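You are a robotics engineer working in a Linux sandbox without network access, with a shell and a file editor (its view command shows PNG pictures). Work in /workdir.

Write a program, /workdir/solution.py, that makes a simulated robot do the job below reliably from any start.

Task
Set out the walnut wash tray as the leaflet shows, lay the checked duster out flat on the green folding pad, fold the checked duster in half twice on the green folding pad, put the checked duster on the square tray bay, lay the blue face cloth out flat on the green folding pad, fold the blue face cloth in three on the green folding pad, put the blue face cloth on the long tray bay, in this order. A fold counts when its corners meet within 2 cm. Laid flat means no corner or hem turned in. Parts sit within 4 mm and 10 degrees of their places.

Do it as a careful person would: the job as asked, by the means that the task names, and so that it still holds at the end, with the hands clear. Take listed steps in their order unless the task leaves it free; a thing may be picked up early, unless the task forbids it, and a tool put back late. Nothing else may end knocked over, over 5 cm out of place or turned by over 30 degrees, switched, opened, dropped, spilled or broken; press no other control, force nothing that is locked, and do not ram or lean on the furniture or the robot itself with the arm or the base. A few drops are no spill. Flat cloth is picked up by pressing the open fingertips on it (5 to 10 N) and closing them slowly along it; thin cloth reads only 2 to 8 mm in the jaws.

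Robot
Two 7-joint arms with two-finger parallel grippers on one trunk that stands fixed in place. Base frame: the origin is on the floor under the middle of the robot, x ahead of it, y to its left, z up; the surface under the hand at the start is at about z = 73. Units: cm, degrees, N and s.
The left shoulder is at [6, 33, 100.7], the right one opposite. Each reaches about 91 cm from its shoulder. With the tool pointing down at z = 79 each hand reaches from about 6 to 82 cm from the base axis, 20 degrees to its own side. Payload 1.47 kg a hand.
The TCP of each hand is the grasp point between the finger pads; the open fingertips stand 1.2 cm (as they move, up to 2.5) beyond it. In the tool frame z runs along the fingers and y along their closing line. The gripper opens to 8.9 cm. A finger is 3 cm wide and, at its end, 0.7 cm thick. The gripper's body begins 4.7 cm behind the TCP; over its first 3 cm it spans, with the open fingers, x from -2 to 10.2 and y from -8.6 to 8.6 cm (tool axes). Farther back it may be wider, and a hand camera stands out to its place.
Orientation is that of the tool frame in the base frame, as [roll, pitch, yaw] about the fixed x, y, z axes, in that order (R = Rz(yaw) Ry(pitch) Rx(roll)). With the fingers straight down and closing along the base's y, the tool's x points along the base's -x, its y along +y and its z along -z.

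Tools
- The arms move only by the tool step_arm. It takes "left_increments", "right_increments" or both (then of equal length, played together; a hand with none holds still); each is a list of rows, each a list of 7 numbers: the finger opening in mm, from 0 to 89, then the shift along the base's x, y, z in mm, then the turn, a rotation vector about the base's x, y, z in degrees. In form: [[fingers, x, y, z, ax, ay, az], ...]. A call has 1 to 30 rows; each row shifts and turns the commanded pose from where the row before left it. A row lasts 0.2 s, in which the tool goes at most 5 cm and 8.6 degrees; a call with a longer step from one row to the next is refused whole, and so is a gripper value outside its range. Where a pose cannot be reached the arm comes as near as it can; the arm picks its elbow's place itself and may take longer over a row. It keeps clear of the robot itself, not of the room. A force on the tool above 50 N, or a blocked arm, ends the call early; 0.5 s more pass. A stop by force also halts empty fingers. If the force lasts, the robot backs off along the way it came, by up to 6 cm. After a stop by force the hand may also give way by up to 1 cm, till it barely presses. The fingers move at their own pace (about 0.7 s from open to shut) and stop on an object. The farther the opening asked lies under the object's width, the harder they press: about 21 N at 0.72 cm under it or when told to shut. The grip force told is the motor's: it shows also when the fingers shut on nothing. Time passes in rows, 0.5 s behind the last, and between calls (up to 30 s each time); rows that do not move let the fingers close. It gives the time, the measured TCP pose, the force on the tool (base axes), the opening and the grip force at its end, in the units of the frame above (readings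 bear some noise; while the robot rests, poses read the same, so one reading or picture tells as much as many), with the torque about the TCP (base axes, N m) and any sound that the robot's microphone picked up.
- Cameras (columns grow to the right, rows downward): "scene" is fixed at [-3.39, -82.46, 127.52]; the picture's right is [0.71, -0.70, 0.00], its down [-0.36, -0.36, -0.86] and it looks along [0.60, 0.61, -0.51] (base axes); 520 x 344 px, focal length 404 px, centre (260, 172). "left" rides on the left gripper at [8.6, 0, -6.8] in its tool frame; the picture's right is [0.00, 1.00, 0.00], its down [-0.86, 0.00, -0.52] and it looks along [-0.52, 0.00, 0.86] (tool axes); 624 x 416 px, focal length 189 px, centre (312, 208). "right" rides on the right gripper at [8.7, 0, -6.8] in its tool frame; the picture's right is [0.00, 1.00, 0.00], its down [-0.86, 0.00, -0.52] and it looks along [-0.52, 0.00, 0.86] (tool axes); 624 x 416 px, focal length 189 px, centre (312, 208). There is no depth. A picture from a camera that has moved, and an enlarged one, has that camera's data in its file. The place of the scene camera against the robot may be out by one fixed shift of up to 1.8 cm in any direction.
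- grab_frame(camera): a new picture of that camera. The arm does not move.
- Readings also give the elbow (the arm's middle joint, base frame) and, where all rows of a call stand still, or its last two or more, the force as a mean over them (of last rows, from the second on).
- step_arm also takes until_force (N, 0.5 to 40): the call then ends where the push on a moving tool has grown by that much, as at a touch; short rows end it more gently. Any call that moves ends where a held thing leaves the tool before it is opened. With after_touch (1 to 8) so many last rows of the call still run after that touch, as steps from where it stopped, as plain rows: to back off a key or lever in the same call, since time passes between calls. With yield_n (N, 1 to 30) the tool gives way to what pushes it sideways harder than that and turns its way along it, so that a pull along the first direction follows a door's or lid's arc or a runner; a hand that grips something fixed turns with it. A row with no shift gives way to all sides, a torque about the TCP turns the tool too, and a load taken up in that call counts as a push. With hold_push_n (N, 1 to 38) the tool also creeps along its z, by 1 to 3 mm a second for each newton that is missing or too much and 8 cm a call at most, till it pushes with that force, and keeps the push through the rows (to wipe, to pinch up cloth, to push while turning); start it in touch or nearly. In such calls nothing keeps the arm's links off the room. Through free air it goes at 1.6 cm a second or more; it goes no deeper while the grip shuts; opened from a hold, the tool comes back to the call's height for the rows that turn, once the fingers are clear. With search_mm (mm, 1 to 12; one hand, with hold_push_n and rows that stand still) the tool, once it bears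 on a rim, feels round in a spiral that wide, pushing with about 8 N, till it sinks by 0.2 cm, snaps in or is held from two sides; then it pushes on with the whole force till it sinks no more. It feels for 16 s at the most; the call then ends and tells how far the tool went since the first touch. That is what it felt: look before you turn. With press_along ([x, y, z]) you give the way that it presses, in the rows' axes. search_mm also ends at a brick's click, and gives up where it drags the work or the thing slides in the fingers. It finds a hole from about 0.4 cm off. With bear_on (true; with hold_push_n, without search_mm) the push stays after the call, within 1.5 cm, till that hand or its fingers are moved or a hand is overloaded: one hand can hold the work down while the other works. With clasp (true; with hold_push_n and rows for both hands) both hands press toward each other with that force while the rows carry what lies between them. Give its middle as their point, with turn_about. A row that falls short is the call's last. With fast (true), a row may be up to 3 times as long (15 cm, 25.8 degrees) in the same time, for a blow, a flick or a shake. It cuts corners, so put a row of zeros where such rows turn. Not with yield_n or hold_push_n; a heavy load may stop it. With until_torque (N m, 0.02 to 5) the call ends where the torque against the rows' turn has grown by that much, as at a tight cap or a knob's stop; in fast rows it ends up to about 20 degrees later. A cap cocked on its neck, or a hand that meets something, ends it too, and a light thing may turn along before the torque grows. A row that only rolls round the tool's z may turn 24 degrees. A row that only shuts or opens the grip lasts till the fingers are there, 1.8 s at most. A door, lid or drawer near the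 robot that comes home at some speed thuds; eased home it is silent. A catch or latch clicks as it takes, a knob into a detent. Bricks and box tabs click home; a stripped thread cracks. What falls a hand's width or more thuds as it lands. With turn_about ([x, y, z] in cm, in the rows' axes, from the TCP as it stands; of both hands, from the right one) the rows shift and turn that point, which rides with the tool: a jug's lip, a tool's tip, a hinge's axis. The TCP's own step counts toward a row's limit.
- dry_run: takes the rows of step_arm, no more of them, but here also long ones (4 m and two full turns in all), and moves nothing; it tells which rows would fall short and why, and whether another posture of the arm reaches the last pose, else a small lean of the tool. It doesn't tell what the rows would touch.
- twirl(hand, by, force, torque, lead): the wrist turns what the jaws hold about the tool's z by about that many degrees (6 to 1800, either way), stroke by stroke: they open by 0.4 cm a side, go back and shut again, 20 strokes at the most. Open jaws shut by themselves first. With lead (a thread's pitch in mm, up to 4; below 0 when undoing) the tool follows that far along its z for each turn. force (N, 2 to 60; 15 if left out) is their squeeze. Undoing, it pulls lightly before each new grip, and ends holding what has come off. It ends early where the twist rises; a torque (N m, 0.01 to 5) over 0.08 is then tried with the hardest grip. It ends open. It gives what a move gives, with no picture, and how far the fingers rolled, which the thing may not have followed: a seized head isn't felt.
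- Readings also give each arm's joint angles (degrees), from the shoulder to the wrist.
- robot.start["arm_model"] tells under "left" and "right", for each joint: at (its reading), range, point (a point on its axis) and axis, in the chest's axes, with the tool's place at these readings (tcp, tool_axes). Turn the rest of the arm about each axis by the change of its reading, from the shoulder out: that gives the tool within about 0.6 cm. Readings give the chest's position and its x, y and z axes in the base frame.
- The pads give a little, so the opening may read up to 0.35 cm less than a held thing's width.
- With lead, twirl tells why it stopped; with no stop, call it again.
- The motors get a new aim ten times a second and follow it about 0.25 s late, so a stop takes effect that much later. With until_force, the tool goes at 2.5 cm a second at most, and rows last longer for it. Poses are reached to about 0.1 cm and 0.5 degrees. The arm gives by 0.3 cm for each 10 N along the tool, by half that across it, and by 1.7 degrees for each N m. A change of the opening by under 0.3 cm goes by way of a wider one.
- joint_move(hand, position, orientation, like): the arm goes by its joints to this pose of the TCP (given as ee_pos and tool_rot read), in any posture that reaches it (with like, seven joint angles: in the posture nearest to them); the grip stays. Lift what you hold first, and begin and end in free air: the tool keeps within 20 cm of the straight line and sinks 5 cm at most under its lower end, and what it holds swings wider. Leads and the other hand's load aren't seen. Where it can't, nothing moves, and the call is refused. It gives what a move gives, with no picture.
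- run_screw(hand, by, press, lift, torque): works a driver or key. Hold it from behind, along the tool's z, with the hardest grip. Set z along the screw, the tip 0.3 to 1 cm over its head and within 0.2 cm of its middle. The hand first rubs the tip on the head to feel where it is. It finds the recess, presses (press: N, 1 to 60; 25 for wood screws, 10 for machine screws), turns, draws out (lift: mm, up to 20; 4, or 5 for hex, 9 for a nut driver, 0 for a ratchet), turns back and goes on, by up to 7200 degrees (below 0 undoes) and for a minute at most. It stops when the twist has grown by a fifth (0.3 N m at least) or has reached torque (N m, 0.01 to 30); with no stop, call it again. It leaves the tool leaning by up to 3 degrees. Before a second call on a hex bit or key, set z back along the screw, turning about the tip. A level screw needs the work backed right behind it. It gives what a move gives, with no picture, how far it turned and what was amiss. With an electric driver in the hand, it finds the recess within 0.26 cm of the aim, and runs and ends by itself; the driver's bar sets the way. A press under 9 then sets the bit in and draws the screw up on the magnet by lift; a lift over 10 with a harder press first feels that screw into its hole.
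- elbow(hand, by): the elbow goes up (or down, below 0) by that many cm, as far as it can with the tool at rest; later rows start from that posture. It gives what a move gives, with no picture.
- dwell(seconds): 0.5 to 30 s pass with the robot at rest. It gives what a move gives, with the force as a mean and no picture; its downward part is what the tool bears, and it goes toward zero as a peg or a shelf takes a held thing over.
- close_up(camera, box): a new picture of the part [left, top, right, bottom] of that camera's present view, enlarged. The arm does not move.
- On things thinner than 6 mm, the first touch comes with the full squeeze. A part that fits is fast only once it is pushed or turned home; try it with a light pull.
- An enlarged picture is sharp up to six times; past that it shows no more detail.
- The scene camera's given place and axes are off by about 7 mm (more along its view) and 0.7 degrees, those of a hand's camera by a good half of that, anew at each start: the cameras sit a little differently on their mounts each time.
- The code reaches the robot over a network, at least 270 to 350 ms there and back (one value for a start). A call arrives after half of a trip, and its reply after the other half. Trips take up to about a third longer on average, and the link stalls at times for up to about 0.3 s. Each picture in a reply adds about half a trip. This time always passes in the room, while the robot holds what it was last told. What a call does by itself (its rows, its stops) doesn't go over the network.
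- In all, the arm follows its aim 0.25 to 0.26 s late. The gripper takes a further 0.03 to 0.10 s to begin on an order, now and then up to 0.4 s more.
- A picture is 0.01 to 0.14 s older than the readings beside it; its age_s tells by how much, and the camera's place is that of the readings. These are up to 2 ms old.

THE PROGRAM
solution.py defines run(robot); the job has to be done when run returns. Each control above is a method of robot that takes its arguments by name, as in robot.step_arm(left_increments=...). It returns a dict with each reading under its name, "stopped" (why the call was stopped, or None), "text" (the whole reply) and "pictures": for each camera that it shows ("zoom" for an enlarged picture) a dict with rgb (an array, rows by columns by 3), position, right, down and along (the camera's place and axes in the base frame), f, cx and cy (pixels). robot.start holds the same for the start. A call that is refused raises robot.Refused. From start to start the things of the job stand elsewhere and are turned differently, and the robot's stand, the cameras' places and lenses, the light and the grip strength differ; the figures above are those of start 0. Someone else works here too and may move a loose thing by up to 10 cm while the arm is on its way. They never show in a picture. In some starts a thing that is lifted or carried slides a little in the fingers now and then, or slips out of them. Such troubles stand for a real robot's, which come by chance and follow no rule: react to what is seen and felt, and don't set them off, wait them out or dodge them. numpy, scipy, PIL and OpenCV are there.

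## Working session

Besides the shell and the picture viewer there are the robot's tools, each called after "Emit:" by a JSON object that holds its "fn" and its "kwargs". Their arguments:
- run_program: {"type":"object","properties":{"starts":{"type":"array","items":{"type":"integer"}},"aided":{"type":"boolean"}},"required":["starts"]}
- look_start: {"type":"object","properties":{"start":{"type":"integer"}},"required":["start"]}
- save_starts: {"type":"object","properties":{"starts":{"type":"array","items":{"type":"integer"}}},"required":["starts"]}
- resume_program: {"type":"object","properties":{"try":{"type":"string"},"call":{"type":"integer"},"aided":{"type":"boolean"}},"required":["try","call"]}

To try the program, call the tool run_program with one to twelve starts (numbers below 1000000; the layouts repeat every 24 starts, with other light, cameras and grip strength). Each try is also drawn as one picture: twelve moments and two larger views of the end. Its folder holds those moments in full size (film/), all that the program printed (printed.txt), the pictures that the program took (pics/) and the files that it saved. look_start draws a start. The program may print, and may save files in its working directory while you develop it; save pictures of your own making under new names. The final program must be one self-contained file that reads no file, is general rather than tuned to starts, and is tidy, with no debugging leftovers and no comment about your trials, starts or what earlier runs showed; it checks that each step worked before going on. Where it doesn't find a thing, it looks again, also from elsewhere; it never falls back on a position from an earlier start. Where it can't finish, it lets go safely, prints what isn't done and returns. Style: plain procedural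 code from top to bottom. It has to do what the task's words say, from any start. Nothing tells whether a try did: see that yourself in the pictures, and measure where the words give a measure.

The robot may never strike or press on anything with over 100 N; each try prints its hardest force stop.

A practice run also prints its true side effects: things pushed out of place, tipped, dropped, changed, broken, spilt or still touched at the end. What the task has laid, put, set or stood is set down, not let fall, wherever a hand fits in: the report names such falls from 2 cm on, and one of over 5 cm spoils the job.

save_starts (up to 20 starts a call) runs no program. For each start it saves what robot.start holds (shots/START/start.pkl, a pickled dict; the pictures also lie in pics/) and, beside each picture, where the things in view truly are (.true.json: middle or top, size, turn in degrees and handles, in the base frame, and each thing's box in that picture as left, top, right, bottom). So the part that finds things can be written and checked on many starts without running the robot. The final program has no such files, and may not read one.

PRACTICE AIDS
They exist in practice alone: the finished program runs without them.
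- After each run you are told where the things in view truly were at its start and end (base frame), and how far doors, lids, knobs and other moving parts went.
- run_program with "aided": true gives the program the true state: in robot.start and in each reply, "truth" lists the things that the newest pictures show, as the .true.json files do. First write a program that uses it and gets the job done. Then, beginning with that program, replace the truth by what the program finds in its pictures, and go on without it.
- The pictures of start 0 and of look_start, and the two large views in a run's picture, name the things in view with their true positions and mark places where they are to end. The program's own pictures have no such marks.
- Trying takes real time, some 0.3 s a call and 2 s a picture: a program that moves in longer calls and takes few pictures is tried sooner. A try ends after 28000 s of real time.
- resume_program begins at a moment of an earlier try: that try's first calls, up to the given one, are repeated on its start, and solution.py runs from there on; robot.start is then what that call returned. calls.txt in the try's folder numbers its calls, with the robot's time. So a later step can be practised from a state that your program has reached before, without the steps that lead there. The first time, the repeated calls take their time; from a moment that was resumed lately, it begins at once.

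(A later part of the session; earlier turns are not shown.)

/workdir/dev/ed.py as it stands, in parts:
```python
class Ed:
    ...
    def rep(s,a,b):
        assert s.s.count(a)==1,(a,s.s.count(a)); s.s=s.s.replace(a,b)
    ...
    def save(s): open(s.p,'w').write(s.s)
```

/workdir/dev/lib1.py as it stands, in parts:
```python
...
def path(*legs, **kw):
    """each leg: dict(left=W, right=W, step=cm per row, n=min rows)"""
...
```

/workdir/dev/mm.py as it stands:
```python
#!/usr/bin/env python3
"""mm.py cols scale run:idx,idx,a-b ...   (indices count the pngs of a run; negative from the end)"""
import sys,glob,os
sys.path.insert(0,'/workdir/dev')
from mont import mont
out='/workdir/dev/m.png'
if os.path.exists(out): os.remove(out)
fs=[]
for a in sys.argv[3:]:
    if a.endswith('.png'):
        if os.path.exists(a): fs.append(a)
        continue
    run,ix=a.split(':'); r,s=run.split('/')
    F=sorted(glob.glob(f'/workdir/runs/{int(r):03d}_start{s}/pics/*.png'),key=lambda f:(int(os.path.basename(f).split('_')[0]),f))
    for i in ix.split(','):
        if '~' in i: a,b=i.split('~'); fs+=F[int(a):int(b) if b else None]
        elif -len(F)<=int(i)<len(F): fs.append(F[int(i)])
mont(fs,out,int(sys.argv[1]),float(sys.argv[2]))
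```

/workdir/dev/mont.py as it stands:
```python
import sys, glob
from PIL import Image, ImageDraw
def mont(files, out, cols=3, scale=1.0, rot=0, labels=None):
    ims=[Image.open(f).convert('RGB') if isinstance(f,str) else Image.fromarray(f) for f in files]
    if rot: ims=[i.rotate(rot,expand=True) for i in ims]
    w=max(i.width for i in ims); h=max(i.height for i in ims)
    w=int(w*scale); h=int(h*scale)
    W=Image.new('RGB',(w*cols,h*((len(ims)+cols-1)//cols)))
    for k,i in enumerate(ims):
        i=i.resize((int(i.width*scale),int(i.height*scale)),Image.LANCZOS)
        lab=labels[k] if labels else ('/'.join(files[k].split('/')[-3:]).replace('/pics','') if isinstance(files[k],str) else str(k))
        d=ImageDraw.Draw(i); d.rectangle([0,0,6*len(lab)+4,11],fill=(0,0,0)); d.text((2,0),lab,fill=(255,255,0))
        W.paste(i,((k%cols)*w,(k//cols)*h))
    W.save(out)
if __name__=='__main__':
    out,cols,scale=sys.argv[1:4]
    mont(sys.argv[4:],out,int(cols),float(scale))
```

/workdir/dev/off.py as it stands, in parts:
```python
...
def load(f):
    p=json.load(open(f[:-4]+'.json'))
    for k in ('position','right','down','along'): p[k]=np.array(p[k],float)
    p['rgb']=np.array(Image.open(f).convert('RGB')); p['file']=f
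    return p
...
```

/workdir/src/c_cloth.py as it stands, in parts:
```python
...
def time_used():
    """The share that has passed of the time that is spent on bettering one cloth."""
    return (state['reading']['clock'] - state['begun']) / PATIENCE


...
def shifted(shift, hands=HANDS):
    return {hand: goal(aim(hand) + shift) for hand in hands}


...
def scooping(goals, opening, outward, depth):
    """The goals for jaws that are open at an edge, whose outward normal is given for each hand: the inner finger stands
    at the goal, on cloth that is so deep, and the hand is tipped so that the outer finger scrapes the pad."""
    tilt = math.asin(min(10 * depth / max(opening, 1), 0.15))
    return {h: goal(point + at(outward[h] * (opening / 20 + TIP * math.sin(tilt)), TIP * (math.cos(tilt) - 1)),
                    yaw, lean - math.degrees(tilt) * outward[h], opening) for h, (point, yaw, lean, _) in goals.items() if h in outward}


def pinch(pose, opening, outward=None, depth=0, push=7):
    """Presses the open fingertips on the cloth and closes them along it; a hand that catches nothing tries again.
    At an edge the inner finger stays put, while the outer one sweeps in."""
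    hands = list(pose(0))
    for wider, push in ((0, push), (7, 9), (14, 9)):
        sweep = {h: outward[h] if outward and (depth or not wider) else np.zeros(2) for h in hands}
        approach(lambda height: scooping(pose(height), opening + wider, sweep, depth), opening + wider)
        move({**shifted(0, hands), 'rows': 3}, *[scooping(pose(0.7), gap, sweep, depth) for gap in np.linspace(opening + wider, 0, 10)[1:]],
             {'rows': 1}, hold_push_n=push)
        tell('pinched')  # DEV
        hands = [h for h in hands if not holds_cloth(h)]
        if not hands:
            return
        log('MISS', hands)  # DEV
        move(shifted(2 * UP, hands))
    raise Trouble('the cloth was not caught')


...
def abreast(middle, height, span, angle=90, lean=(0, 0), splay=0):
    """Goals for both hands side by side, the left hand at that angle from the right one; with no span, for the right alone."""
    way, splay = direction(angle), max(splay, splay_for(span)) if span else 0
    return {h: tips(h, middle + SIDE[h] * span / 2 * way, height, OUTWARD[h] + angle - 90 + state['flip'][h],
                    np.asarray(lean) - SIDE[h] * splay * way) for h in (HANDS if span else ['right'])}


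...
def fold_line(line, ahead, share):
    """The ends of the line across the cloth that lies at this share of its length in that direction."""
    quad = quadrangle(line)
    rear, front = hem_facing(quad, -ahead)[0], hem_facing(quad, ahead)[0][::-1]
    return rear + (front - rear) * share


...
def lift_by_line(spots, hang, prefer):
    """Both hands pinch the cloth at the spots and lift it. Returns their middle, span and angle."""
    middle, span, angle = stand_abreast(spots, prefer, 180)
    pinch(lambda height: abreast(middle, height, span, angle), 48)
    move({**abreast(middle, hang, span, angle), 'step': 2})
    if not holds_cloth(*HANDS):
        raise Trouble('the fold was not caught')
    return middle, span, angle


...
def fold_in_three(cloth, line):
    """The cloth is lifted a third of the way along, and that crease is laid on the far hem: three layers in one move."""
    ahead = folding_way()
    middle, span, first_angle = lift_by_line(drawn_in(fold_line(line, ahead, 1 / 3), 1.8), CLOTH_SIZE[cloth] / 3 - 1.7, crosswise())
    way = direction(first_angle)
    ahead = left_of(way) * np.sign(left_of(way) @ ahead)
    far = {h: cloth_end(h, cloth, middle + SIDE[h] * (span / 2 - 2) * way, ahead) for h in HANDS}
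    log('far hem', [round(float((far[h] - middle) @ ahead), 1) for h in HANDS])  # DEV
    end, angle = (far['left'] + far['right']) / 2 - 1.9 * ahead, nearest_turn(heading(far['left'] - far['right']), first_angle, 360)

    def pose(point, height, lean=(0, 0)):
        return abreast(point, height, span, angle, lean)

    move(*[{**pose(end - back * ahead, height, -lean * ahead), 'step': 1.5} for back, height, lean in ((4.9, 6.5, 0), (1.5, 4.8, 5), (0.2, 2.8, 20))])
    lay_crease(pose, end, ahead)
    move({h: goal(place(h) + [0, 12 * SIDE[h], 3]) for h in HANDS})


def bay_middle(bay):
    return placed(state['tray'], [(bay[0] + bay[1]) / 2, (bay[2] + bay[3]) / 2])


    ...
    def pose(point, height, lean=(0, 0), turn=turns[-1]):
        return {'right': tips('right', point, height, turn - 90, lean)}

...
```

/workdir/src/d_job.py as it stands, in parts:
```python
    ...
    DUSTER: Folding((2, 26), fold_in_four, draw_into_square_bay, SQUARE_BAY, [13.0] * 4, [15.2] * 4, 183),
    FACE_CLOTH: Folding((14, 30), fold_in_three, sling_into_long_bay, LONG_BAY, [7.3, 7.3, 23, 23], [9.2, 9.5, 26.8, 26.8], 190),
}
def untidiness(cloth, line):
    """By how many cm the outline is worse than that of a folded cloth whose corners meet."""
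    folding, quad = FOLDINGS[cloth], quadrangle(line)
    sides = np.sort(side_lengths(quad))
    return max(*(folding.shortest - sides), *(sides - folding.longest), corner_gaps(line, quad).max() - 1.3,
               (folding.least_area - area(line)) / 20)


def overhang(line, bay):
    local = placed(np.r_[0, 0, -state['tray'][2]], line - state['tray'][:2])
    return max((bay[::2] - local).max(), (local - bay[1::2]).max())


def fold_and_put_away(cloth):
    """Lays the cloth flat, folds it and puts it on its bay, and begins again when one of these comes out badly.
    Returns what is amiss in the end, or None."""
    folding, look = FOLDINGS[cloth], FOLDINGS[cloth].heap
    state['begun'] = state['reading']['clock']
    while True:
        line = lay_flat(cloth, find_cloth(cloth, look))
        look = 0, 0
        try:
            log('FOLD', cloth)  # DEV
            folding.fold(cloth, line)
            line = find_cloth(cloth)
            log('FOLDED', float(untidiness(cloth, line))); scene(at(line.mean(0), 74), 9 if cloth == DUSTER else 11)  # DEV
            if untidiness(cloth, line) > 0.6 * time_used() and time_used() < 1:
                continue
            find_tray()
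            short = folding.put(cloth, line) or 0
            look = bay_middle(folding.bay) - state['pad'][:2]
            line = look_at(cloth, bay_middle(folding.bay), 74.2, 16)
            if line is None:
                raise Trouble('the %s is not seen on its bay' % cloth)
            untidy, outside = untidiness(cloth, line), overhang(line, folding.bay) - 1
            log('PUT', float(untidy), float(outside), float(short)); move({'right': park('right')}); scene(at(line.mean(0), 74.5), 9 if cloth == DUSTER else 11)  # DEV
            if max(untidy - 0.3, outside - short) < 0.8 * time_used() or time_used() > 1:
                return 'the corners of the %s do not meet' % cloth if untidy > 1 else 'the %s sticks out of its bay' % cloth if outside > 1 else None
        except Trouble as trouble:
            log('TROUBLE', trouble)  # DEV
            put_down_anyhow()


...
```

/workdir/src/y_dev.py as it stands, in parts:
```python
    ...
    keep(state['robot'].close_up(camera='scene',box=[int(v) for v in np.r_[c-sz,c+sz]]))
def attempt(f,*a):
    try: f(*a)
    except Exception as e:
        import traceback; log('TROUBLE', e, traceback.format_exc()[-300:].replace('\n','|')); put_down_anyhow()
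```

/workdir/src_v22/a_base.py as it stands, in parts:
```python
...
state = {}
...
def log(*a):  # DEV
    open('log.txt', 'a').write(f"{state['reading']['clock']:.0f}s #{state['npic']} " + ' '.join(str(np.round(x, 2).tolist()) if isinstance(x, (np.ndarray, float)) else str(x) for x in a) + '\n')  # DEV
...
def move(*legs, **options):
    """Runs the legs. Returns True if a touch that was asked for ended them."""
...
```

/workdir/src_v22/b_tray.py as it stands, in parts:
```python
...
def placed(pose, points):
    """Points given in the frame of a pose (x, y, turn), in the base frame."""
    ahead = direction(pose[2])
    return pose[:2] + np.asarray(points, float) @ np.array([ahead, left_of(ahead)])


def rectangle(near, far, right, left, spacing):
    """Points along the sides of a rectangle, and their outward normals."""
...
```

View /workdir/dev/m.png

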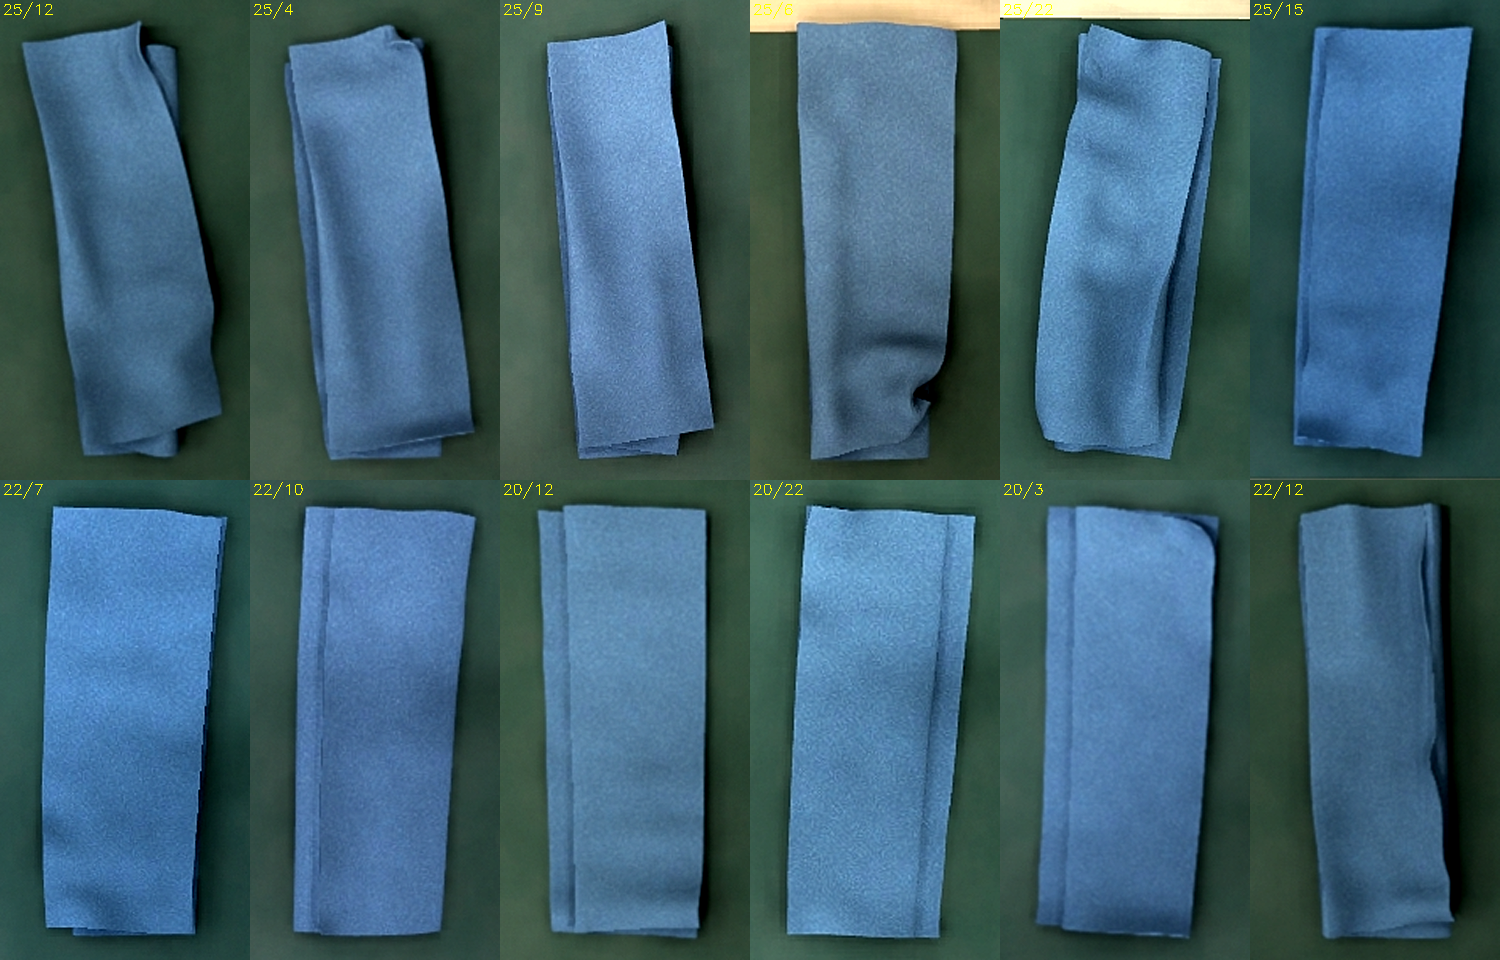

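```bash
cd /workdir; python3 dev/mm.py 4 0.62 25/12:23,24 25/9:25,26 25/4:24,25 22/12:26,27 22/9:22,23 25/15:24,25; grep -h "far hem" runs/02*/log.txt | wc -l
```

```text
51
```

View /workdir/dev/m.png

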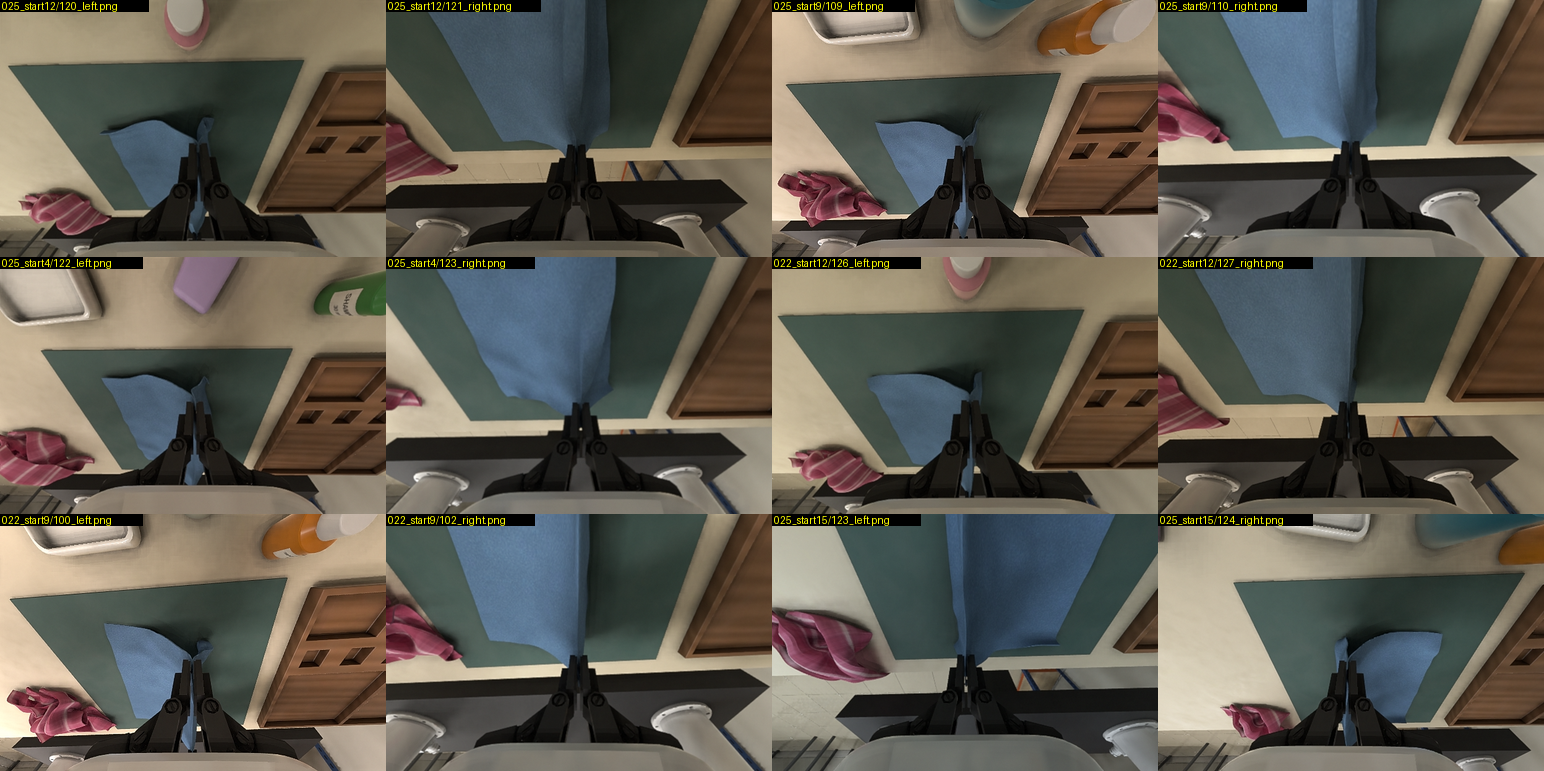

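```bash
cd /workdir; cat > dev/zf.py <<'E'
import re,glob,pickle,sys,numpy as np
from scipy.spatial.transform import Rotation as R
for f in sorted(glob.glob(sys.argv[1])):
    try: P=pickle.load(open(f+'/log.pkl','rb'))
    except Exception: continue
    L=open(f+'/log.txt').read().split('\n')
    for i,l in enumerate(L):
        if 'far hem' not in l: continue
        pl=[x for x in L[:i] if '[pinched]' in x][-1]; t=float(pl.split('s')[0]); miss='MISS' in ''.join(L[max(0,i-4):i])
        lk=[x for x in L[:i] if 'LOOK' in x][-1]; nx=[x for x in L[i:] if 'LOOK' in x]
        if not nx: continue
        M=[r for r in P if 'left_ee_pos' in r and 'clock' in r]
        k=min(range(len(M)),key=lambda k:abs(M[k]['clock']-t)); a,b=M[k-1],M[k]
        o=[]
        for h in('left','right'):
            v=[]
            for r in(a,b):
                A=R.from_euler('xyz',r[h+'_tool_rot'],degrees=True).as_matrix(); v.append(np.degrees(A[2,1]))
            T=np.array(b[h+'_wrist_torque'])@A; F=np.array(b[h+'_wrist_force'])@A
            o.append(f"{h[0]} yaw{np.degrees(np.arctan2(A[1,0],A[0,0])):4.0f} r{v[0]:+.1f}{v[1]:+.1f} z{a[h+'_ee_pos'][2]-b[h+'_ee_pos'][2]:.2f} F{F[2]:+.0f},{F[1]:+.1f} w{b[h+'_width']:.2f}")
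        s=sorted(eval(re.search(r'sides (\[.*?\])',nx[0]).group(1)))[:2]
        print(f[5:].replace('_start','/').ljust(7),re.search(r'area (\d+)',lk).group(1),'M' if miss else ' ','dt%.1f'%(b['clock']-a['clock']),*o,l.split('hem')[1],s)
E
python3 dev/zf.py 'runs/02[0-5]_start*'
```

```text
020/0   620   dt8.6 l yaw  -2 r+0.2+0.0 z0.01 F-7,-0.4 w0.24 r yaw 178 r-0.0+0.2 z-0.04 F-8,-2.8 w0.55  [13.2, 13.3] [7.8, 7.9]
020/1   632   dt8.9 l yaw   0 r+0.1+0.1 z0.82 F-7,-0.2 w0.40 r yaw-180 r+0.1+0.1 z0.34 F-9,+0.2 w0.53  [13.3, 13.2] [8.5, 9.6]
020/10  626   dt5.8 l yaw-177 r-0.3+0.1 z0.62 F-5,+1.6 w0.23 r yaw   2 r+0.1-0.6 z0.55 F-8,-0.0 w0.27  [13.3, 13.0] [7.9, 8.3]
020/12  636   dt5.4 l yaw  -2 r-0.1+0.2 z0.58 F-9,-0.8 w0.23 r yaw 178 r-0.1+0.0 z0.69 F-6,-0.3 w0.25  [13.6, 13.5] [9.6, 9.8]
020/13  620   dt3.7 l yaw  -5 r+0.0+0.2 z-0.02 F-9,-0.3 w0.24 r yaw 175 r+0.1+0.0 z-0.04 F-8,+0.3 w0.23  [14.3, 13.8] [8.1, 9.2]
020/2   626   dt8.6 l yaw 178 r-0.1+0.2 z0.61 F-6,+1.9 w0.24 r yaw  -1 r-0.1-0.1 z0.47 F-7,+0.0 w0.33  [13.7, 14.2] [8.1, 8.2]
020/22  625   dt8.8 l yaw 178 r+0.0-0.1 z0.58 F-9,+1.7 w0.65 r yaw  -2 r+0.1-0.4 z0.61 F-6,-0.3 w0.26  [13.8, 13.9] [9.5, 9.5]
020/3   630   dt9.9 l yaw   1 r-0.0+0.4 z0.42 F-6,+1.8 w0.25 r yaw-179 r-0.3-0.1 z0.65 F-8,-2.1 w0.44  [13.6, 13.7] [9.5, 9.7]
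020/6   618   dt9.9 l yaw   1 r-0.3+0.6 z0.49 F-7,+2.5 w0.61 r yaw-179 r-0.2+0.3 z0.85 F-5,-1.6 w0.28  [12.1, 13.1] [7.5, 9.1]
020/9   633   dt5.4 l yaw  -1 r-0.0+0.2 z0.57 F-8,+0.2 w0.22 r yaw 179 r-0.1-0.2 z0.66 F-7,-1.6 w0.24  [13.4, 13.3] [8.7, 9.3]
021/0   621   dt10.0 l yaw   0 r-0.1+0.2 z0.53 F-7,-0.1 w0.24 r yaw   0 r-0.2-0.1 z0.03 F-6,+0.2 w0.61  [13.0, 13.4] [7.8, 7.9]
021/10  612   dt9.8 l yaw   2 r-0.1+0.3 z0.59 F-8,+0.6 w0.60 r yaw   2 r+0.2-0.3 z0.54 F-7,-0.0 w0.26  [11.4, 12.4] [8.0, 9.1]
021/12  633   dt10.1 l yaw  -2 r+0.4-0.0 z0.64 F-8,+0.7 w0.23 r yaw  -2 r+0.1-0.1 z0.39 F-6,+1.8 w0.56  [13.3, 13.4] [7.3, 9.8]
021/15  628   dt8.7 l yaw   1 r-0.1-0.1 z0.45 F-7,-3.8 w0.56 r yaw   2 r+0.1-0.7 z0.53 F-8,+0.2 w0.25  [12.3, 13.0] [7.9, 8.1]
021/22  633   dt4.1 l yaw  -1 r-0.3+0.1 z0.66 F-9,-2.9 w0.71 r yaw  -1 r-0.2-0.2 z0.67 F-8,+0.1 w0.23  [11.8, 13.3] [8.0, 8.1]
021/4   491   dt9.1 l yaw   4 r+0.0+0.1 z0.35 F-7,+0.4 w0.79 r yaw   4 r+0.0-0.3 z0.44 F-6,-2.0 w0.78  [12.5, 12.8] [8.2, 8.4]
021/5   627   dt9.9 l yaw   1 r+0.1+0.3 z0.59 F-7,+3.3 w0.24 r yaw   1 r+0.1+0.1 z0.50 F-8,+3.4 w0.59  [14.3, 14.0] [8.4, 9.5]
021/6   623   dt9.1 l yaw  -3 r-0.1-0.1 z0.42 F-8,-3.2 w0.65 r yaw  -3 r+0.1-0.1 z0.84 F-6,+2.2 w0.71  [12.1, 13.3] [8.1, 8.4]
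021/7   621   dt9.0 l yaw   4 r-0.2-0.1 z0.62 F-7,-1.1 w0.47 r yaw   3 r+0.1+0.2 z0.60 F-7,+0.5 w0.22  [13.5, 12.3] [8.3, 10.1]
021/8   456   dt10.1 l yaw   2 r+0.0+0.2 z0.57 F-7,-2.0 w0.22 r yaw   2 r-0.0-0.3 z0.76 F-6,-1.1 w0.70  [11.2, 12.3] [8.7, 9.0]
022/0   630   dt10.0 l yaw  -1 r+0.0+0.3 z0.34 F-7,+2.4 w0.24 r yaw  -1 r+0.1-0.2 z0.22 F-6,+1.2 w0.23  [13.7, 13.9] [8.1, 8.4]
022/10  621   dt5.7 l yaw   6 r-0.1+0.1 z0.63 F-5,+0.2 w0.25 r yaw   6 r+0.3-0.5 z0.75 F-7,-0.4 w0.22  [13.1, 13.5] [8.5, 8.7]
022/10  635   dt8.2 l yaw  -1 r-0.2-0.0 z0.48 F-7,-1.0 w0.26 r yaw  -0 r+0.0-0.5 z0.48 F-6,+0.6 w0.23  [14.0, 13.7] [9.3, 9.4]
022/12  627   dt8.5 l yaw  -1 r+0.0+0.2 z0.68 F-6,+0.8 w0.57 r yaw  -0 r+0.0-0.2 z0.63 F-7,+0.6 w0.24  [14.6, 13.6] [7.9, 8.2]
022/12  502   dt5.5 l yaw  -3 r-0.1-0.0 z0.51 F-7,-2.2 w0.21 r yaw  -3 r-0.1-0.4 z0.69 F-7,-1.4 w0.24  [12.6, 13.3] [8.4, 8.5]
022/15  589   dt10.5 l yaw  -0 r-0.2+0.1 z0.72 F-6,-1.4 w0.36 r yaw  -1 r+0.1+0.0 z0.82 F-7,+1.7 w0.37  [13.9, 13.6] [8.0, 8.1]
022/2   624   dt9.9 l yaw   5 r+0.1-0.1 z0.57 F-6,-2.1 w0.37 r yaw   5 r-0.1-0.3 z0.51 F-7,-1.4 w0.23  [13.8, 13.9] [8.8, 9.3]
022/2   632   dt10.0 l yaw   2 r-0.3+0.2 z0.47 F-9,-0.6 w0.26 r yaw   2 r+0.2-0.8 z0.38 F-7,-2.4 w0.30  [13.5, 13.6] [7.5, 8.6]
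022/22  609   dt4.0 l yaw  -4 r-0.1+0.3 z-0.03 F-7,-0.3 w0.25 r yaw  -5 r+0.3+0.6 z0.13 F-7,+9.2 w2.57  [17.0, 17.9] [13.7, 19.4]
022/3   617   dt5.2 l yaw  -0 r+0.1+0.2 z0.56 F-7,-2.3 w0.24 r yaw  -0 r-0.1-0.0 z0.24 F-7,+1.4 w0.25  [12.5, 14.1] [7.8, 10.4]
022/4   612   dt8.9 l yaw   3 r-0.1+0.6 z0.75 F-6,+3.6 w0.28 r yaw   3 r+0.3-0.2 z0.59 F-4,+2.3 w0.47  [12.6, 13.6] [8.4, 8.4]
022/5   627   dt10.7 l yaw   0 r-0.0+0.5 z0.43 F-7,+1.3 w0.57 r yaw   0 r+0.2-0.4 z0.41 F-6,+0.5 w0.53  [13.4, 13.4] [7.5, 8.0]
022/5   626   dt10.3 l yaw  -1 r-0.0+0.5 z0.69 F-8,-0.2 w0.55 r yaw  -1 r-0.1+0.3 z0.71 F-6,+3.1 w0.21  [13.2, 13.1] [7.5, 9.2]
022/6   619   dt8.7 l yaw   0 r-0.2+0.6 z0.31 F-8,-1.0 w0.51 r yaw   0 r+0.3-0.6 z0.36 F-5,-2.2 w0.21  [11.6, 11.6] [7.3, 10.0]
022/6   627   dt9.9 l yaw  -1 r+0.1+0.2 z0.32 F-7,+0.3 w0.25 r yaw  -1 r+0.1-0.1 z0.54 F-7,-2.2 w0.60  [13.7, 12.2] [8.2, 10.3]
022/7   621   dt9.1 l yaw   1 r+0.0-0.1 z0.62 F-8,-0.7 w0.27 r yaw   1 r+0.2-0.1 z0.56 F-8,+0.9 w0.29  [11.9, 12.4] [9.9, 9.9]
022/9   622   dt4.7 l yaw  -4 r-0.1+0.3 z0.58 F-5,+1.0 w0.81 r yaw  -4 r-0.1+0.0 z0.62 F-8,+5.5 w0.23  [12.3, 13.6] [8.2, 8.3]
022/9   617   dt9.7 l yaw   2 r-0.0-0.0 z0.30 F-5,-1.5 w0.77 r yaw   2 r-0.1-0.0 z0.71 F-5,+0.9 w0.54  [12.0, 13.2] [7.4, 8.1]
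025/10  634   dt4.7 l yaw   1 r-0.1+0.3 z0.77 F-9,-0.5 w0.22 r yaw   0 r-0.0-0.2 z0.56 F-6,+0.2 w0.80  [12.5, 11.4] [8.1, 8.5]
025/11  609   dt9.5 l yaw  -0 r-0.1+0.2 z0.53 F-6,+1.3 w0.32 r yaw  -0 r+0.1-0.7 z0.56 F-7,-0.4 w0.40  [12.7, 13.9] [7.7, 8.6]
025/12  624   dt9.6 l yaw  -1 r-0.1+0.4 z0.63 F-5,+0.8 w0.24 r yaw  -0 r-0.1-0.1 z0.54 F-8,+0.3 w0.24  [14.7, 12.1] [8.1, 10.1]
025/15  634   dt10.1 l yaw  -2 r-0.1+0.1 z0.62 F-7,-1.6 w0.28 r yaw  -2 r+0.2-0.5 z0.79 F-6,-0.3 w0.56  [13.9, 14.4] [8.5, 9.2]
025/2   613 M dt4.3 l yaw   1 r+0.0+0.0 z-0.01 F-2,-0.3 w0.33 r yaw   0 r+0.2-0.1 z0.72 F-10,+5.2 w0.23  [12.3, 7.9] [7.1, 15.1]
025/22  617   dt9.9 l yaw   0 r+0.1+0.3 z0.43 F-8,+0.8 w0.62 r yaw   0 r+0.2-0.4 z0.61 F-7,-0.7 w0.62  [13.0, 14.1] [8.5, 10.3]
025/4   620   dt9.1 l yaw  -1 r-0.3+0.5 z0.63 F-8,-1.5 w0.26 r yaw  -1 r+0.1-0.5 z0.65 F-5,-0.5 w0.52  [13.8, 12.6] [8.2, 10.4]
025/6   522   dt4.5 l yaw  -0 r+0.1-0.0 z0.81 F-7,-2.8 w0.23 r yaw  -0 r-0.0-0.3 z0.45 F-10,+2.6 w0.98  [12.2, 11.9] [7.9, 9.9]
025/7   625   dt9.3 l yaw  -0 r+0.0+0.1 z0.49 F-6,-1.6 w0.32 r yaw  -1 r-0.1-0.3 z0.87 F-9,+0.5 w0.55  [13.8, 12.8] [7.7, 8.5]
025/8   591   dt8.5 l yaw  -2 r+0.1+0.1 z0.62 F-7,-1.6 w0.59 r yaw  -2 r-0.2-0.4 z0.76 F-7,-1.5 w0.56  [13.3, 13.6] [8.2, 8.5]
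025/9   629   dt8.5 l yaw  -3 r+0.2-0.0 z0.64 F-5,+1.8 w0.55 r yaw  -3 r+0.2-0.2 z0.54 F-9,-0.2 w0.25  [13.2, 11.5] [7.4, 9.7]
```

```bash
cd /workdir; python3 - <<'E'
import sys; sys.path.insert(0,'dev')
from ed import Ed
e=Ed('c_cloth.py')
e.rep('''        move({**shifted(0, hands), 'rows': 3}, *[scooping(pose(0.7), gap, sweep, depth) for gap in np.linspace(opening + wider, 0, 10)[1:]],
             {'rows': 1}, hold_push_n=push)''','''        gaps = np.linspace(opening + wider, 0, int((opening + wider) / 3.4) + 1)[1:]
        move({**shifted(0, hands), 'rows': 3}, *[scooping(pose(0.7), gap, sweep, depth) for gap in gaps], {'rows': 1}, hold_push_n=push)''')
e.rep('fold_line(line, ahead, 1 / 3), 1.8)','fold_line(line, ahead, 0.315), 1.8)')
e.rep('''    pinch(lambda height: abreast(middle, height, span, angle), 48)
''','''    pinch(lambda height: abreast(middle, height, span, angle), 48, push=8.5)
''')
e.save()
e=Ed('d_job.py')
e.rep('[9.2, 9.5, 26.8, 26.8]','[9.2, 9.2, 27, 27]')
e.rep('''    while True:
        line = lay_flat''','''    for allowance in itertools.count(0, 0.2):
        line = lay_flat''')
e.rep('> 0.6 * time_used() and','> allowance and')
e.rep('< 0.8 * time_used() or','< allowance or')
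e.save()
E
cat > dev/build.sh <<'E'
cd /workdir; cat src/a_base.py src/b_tray.py src/c_cloth.py src/d_job.py src/y_dev.py > solution.py; python3 dev/undef.py
E
python3 - <<'E'
s=open('/workdir/src/y_dev.py').read(); s=s[:s.index('def attempt')]; open('/workdir/src/y_dev.py','w').write('\n\n'+s)
E
sh dev/build.sh; sed -i 's/; S\[.sling.\]=(4.2,0.2,9,0.7,0)//; /slingL/d' dev/mock.py; python3 dev/mock.py | cut -c1-220 | head -50
```

```text
undefined set()
unused ['peek'] dups []
    short of the bay 9.299999999999999 [  3.1913987  -60.76392823] 2.2 5.799999999999999
   Z hands=(0.8, [61.0, -16.0, 93.0], [183.0, 20.0, 1.0], [40.0, -17.0, 93.0], [183.0, 0.0, -0.0])
   slingS lfar=63.8 llean=61
    short of the bay 1.2 [ 11.8 -56. ] 0.0 0.0
   slingS lfar=63.9 llean=57
   slingS lfar=63.9 llean=57
   slingS llean=60
   Z hands=(2.1, [39.0, 13.0, 93.0], [183.0, -0.0, 0.0], [61.0, 10.0, 94.0], [183.0, 12.0, 1.0])
```

```bash
cd /workdir; python3 - <<'E'
import numpy as np, solution as s
s.state.update(tray=np.array([45,-36,1.0]))
def rect(c,a,b,turn=0): return s.placed(np.r_[c,turn],s.rectangle(-a/2,a/2,-b/2,b/2,0.1)[0])
L=rect(s.bay_middle(s.LONG_BAY),25,8.4); print(s.untidiness(s.FACE_CLOTH,L),s.overhang(L,s.LONG_BAY))
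L=rect(s.bay_middle(s.SQUARE_BAY)+[3,0],14,14.3); print(s.untidiness(s.DUSTER,L),s.overhang(L,s.SQUARE_BAY))
E
```

```text
-0.7999999999998231 -1.473357220198972
-0.8597499999999997 1.4223890372686259
```

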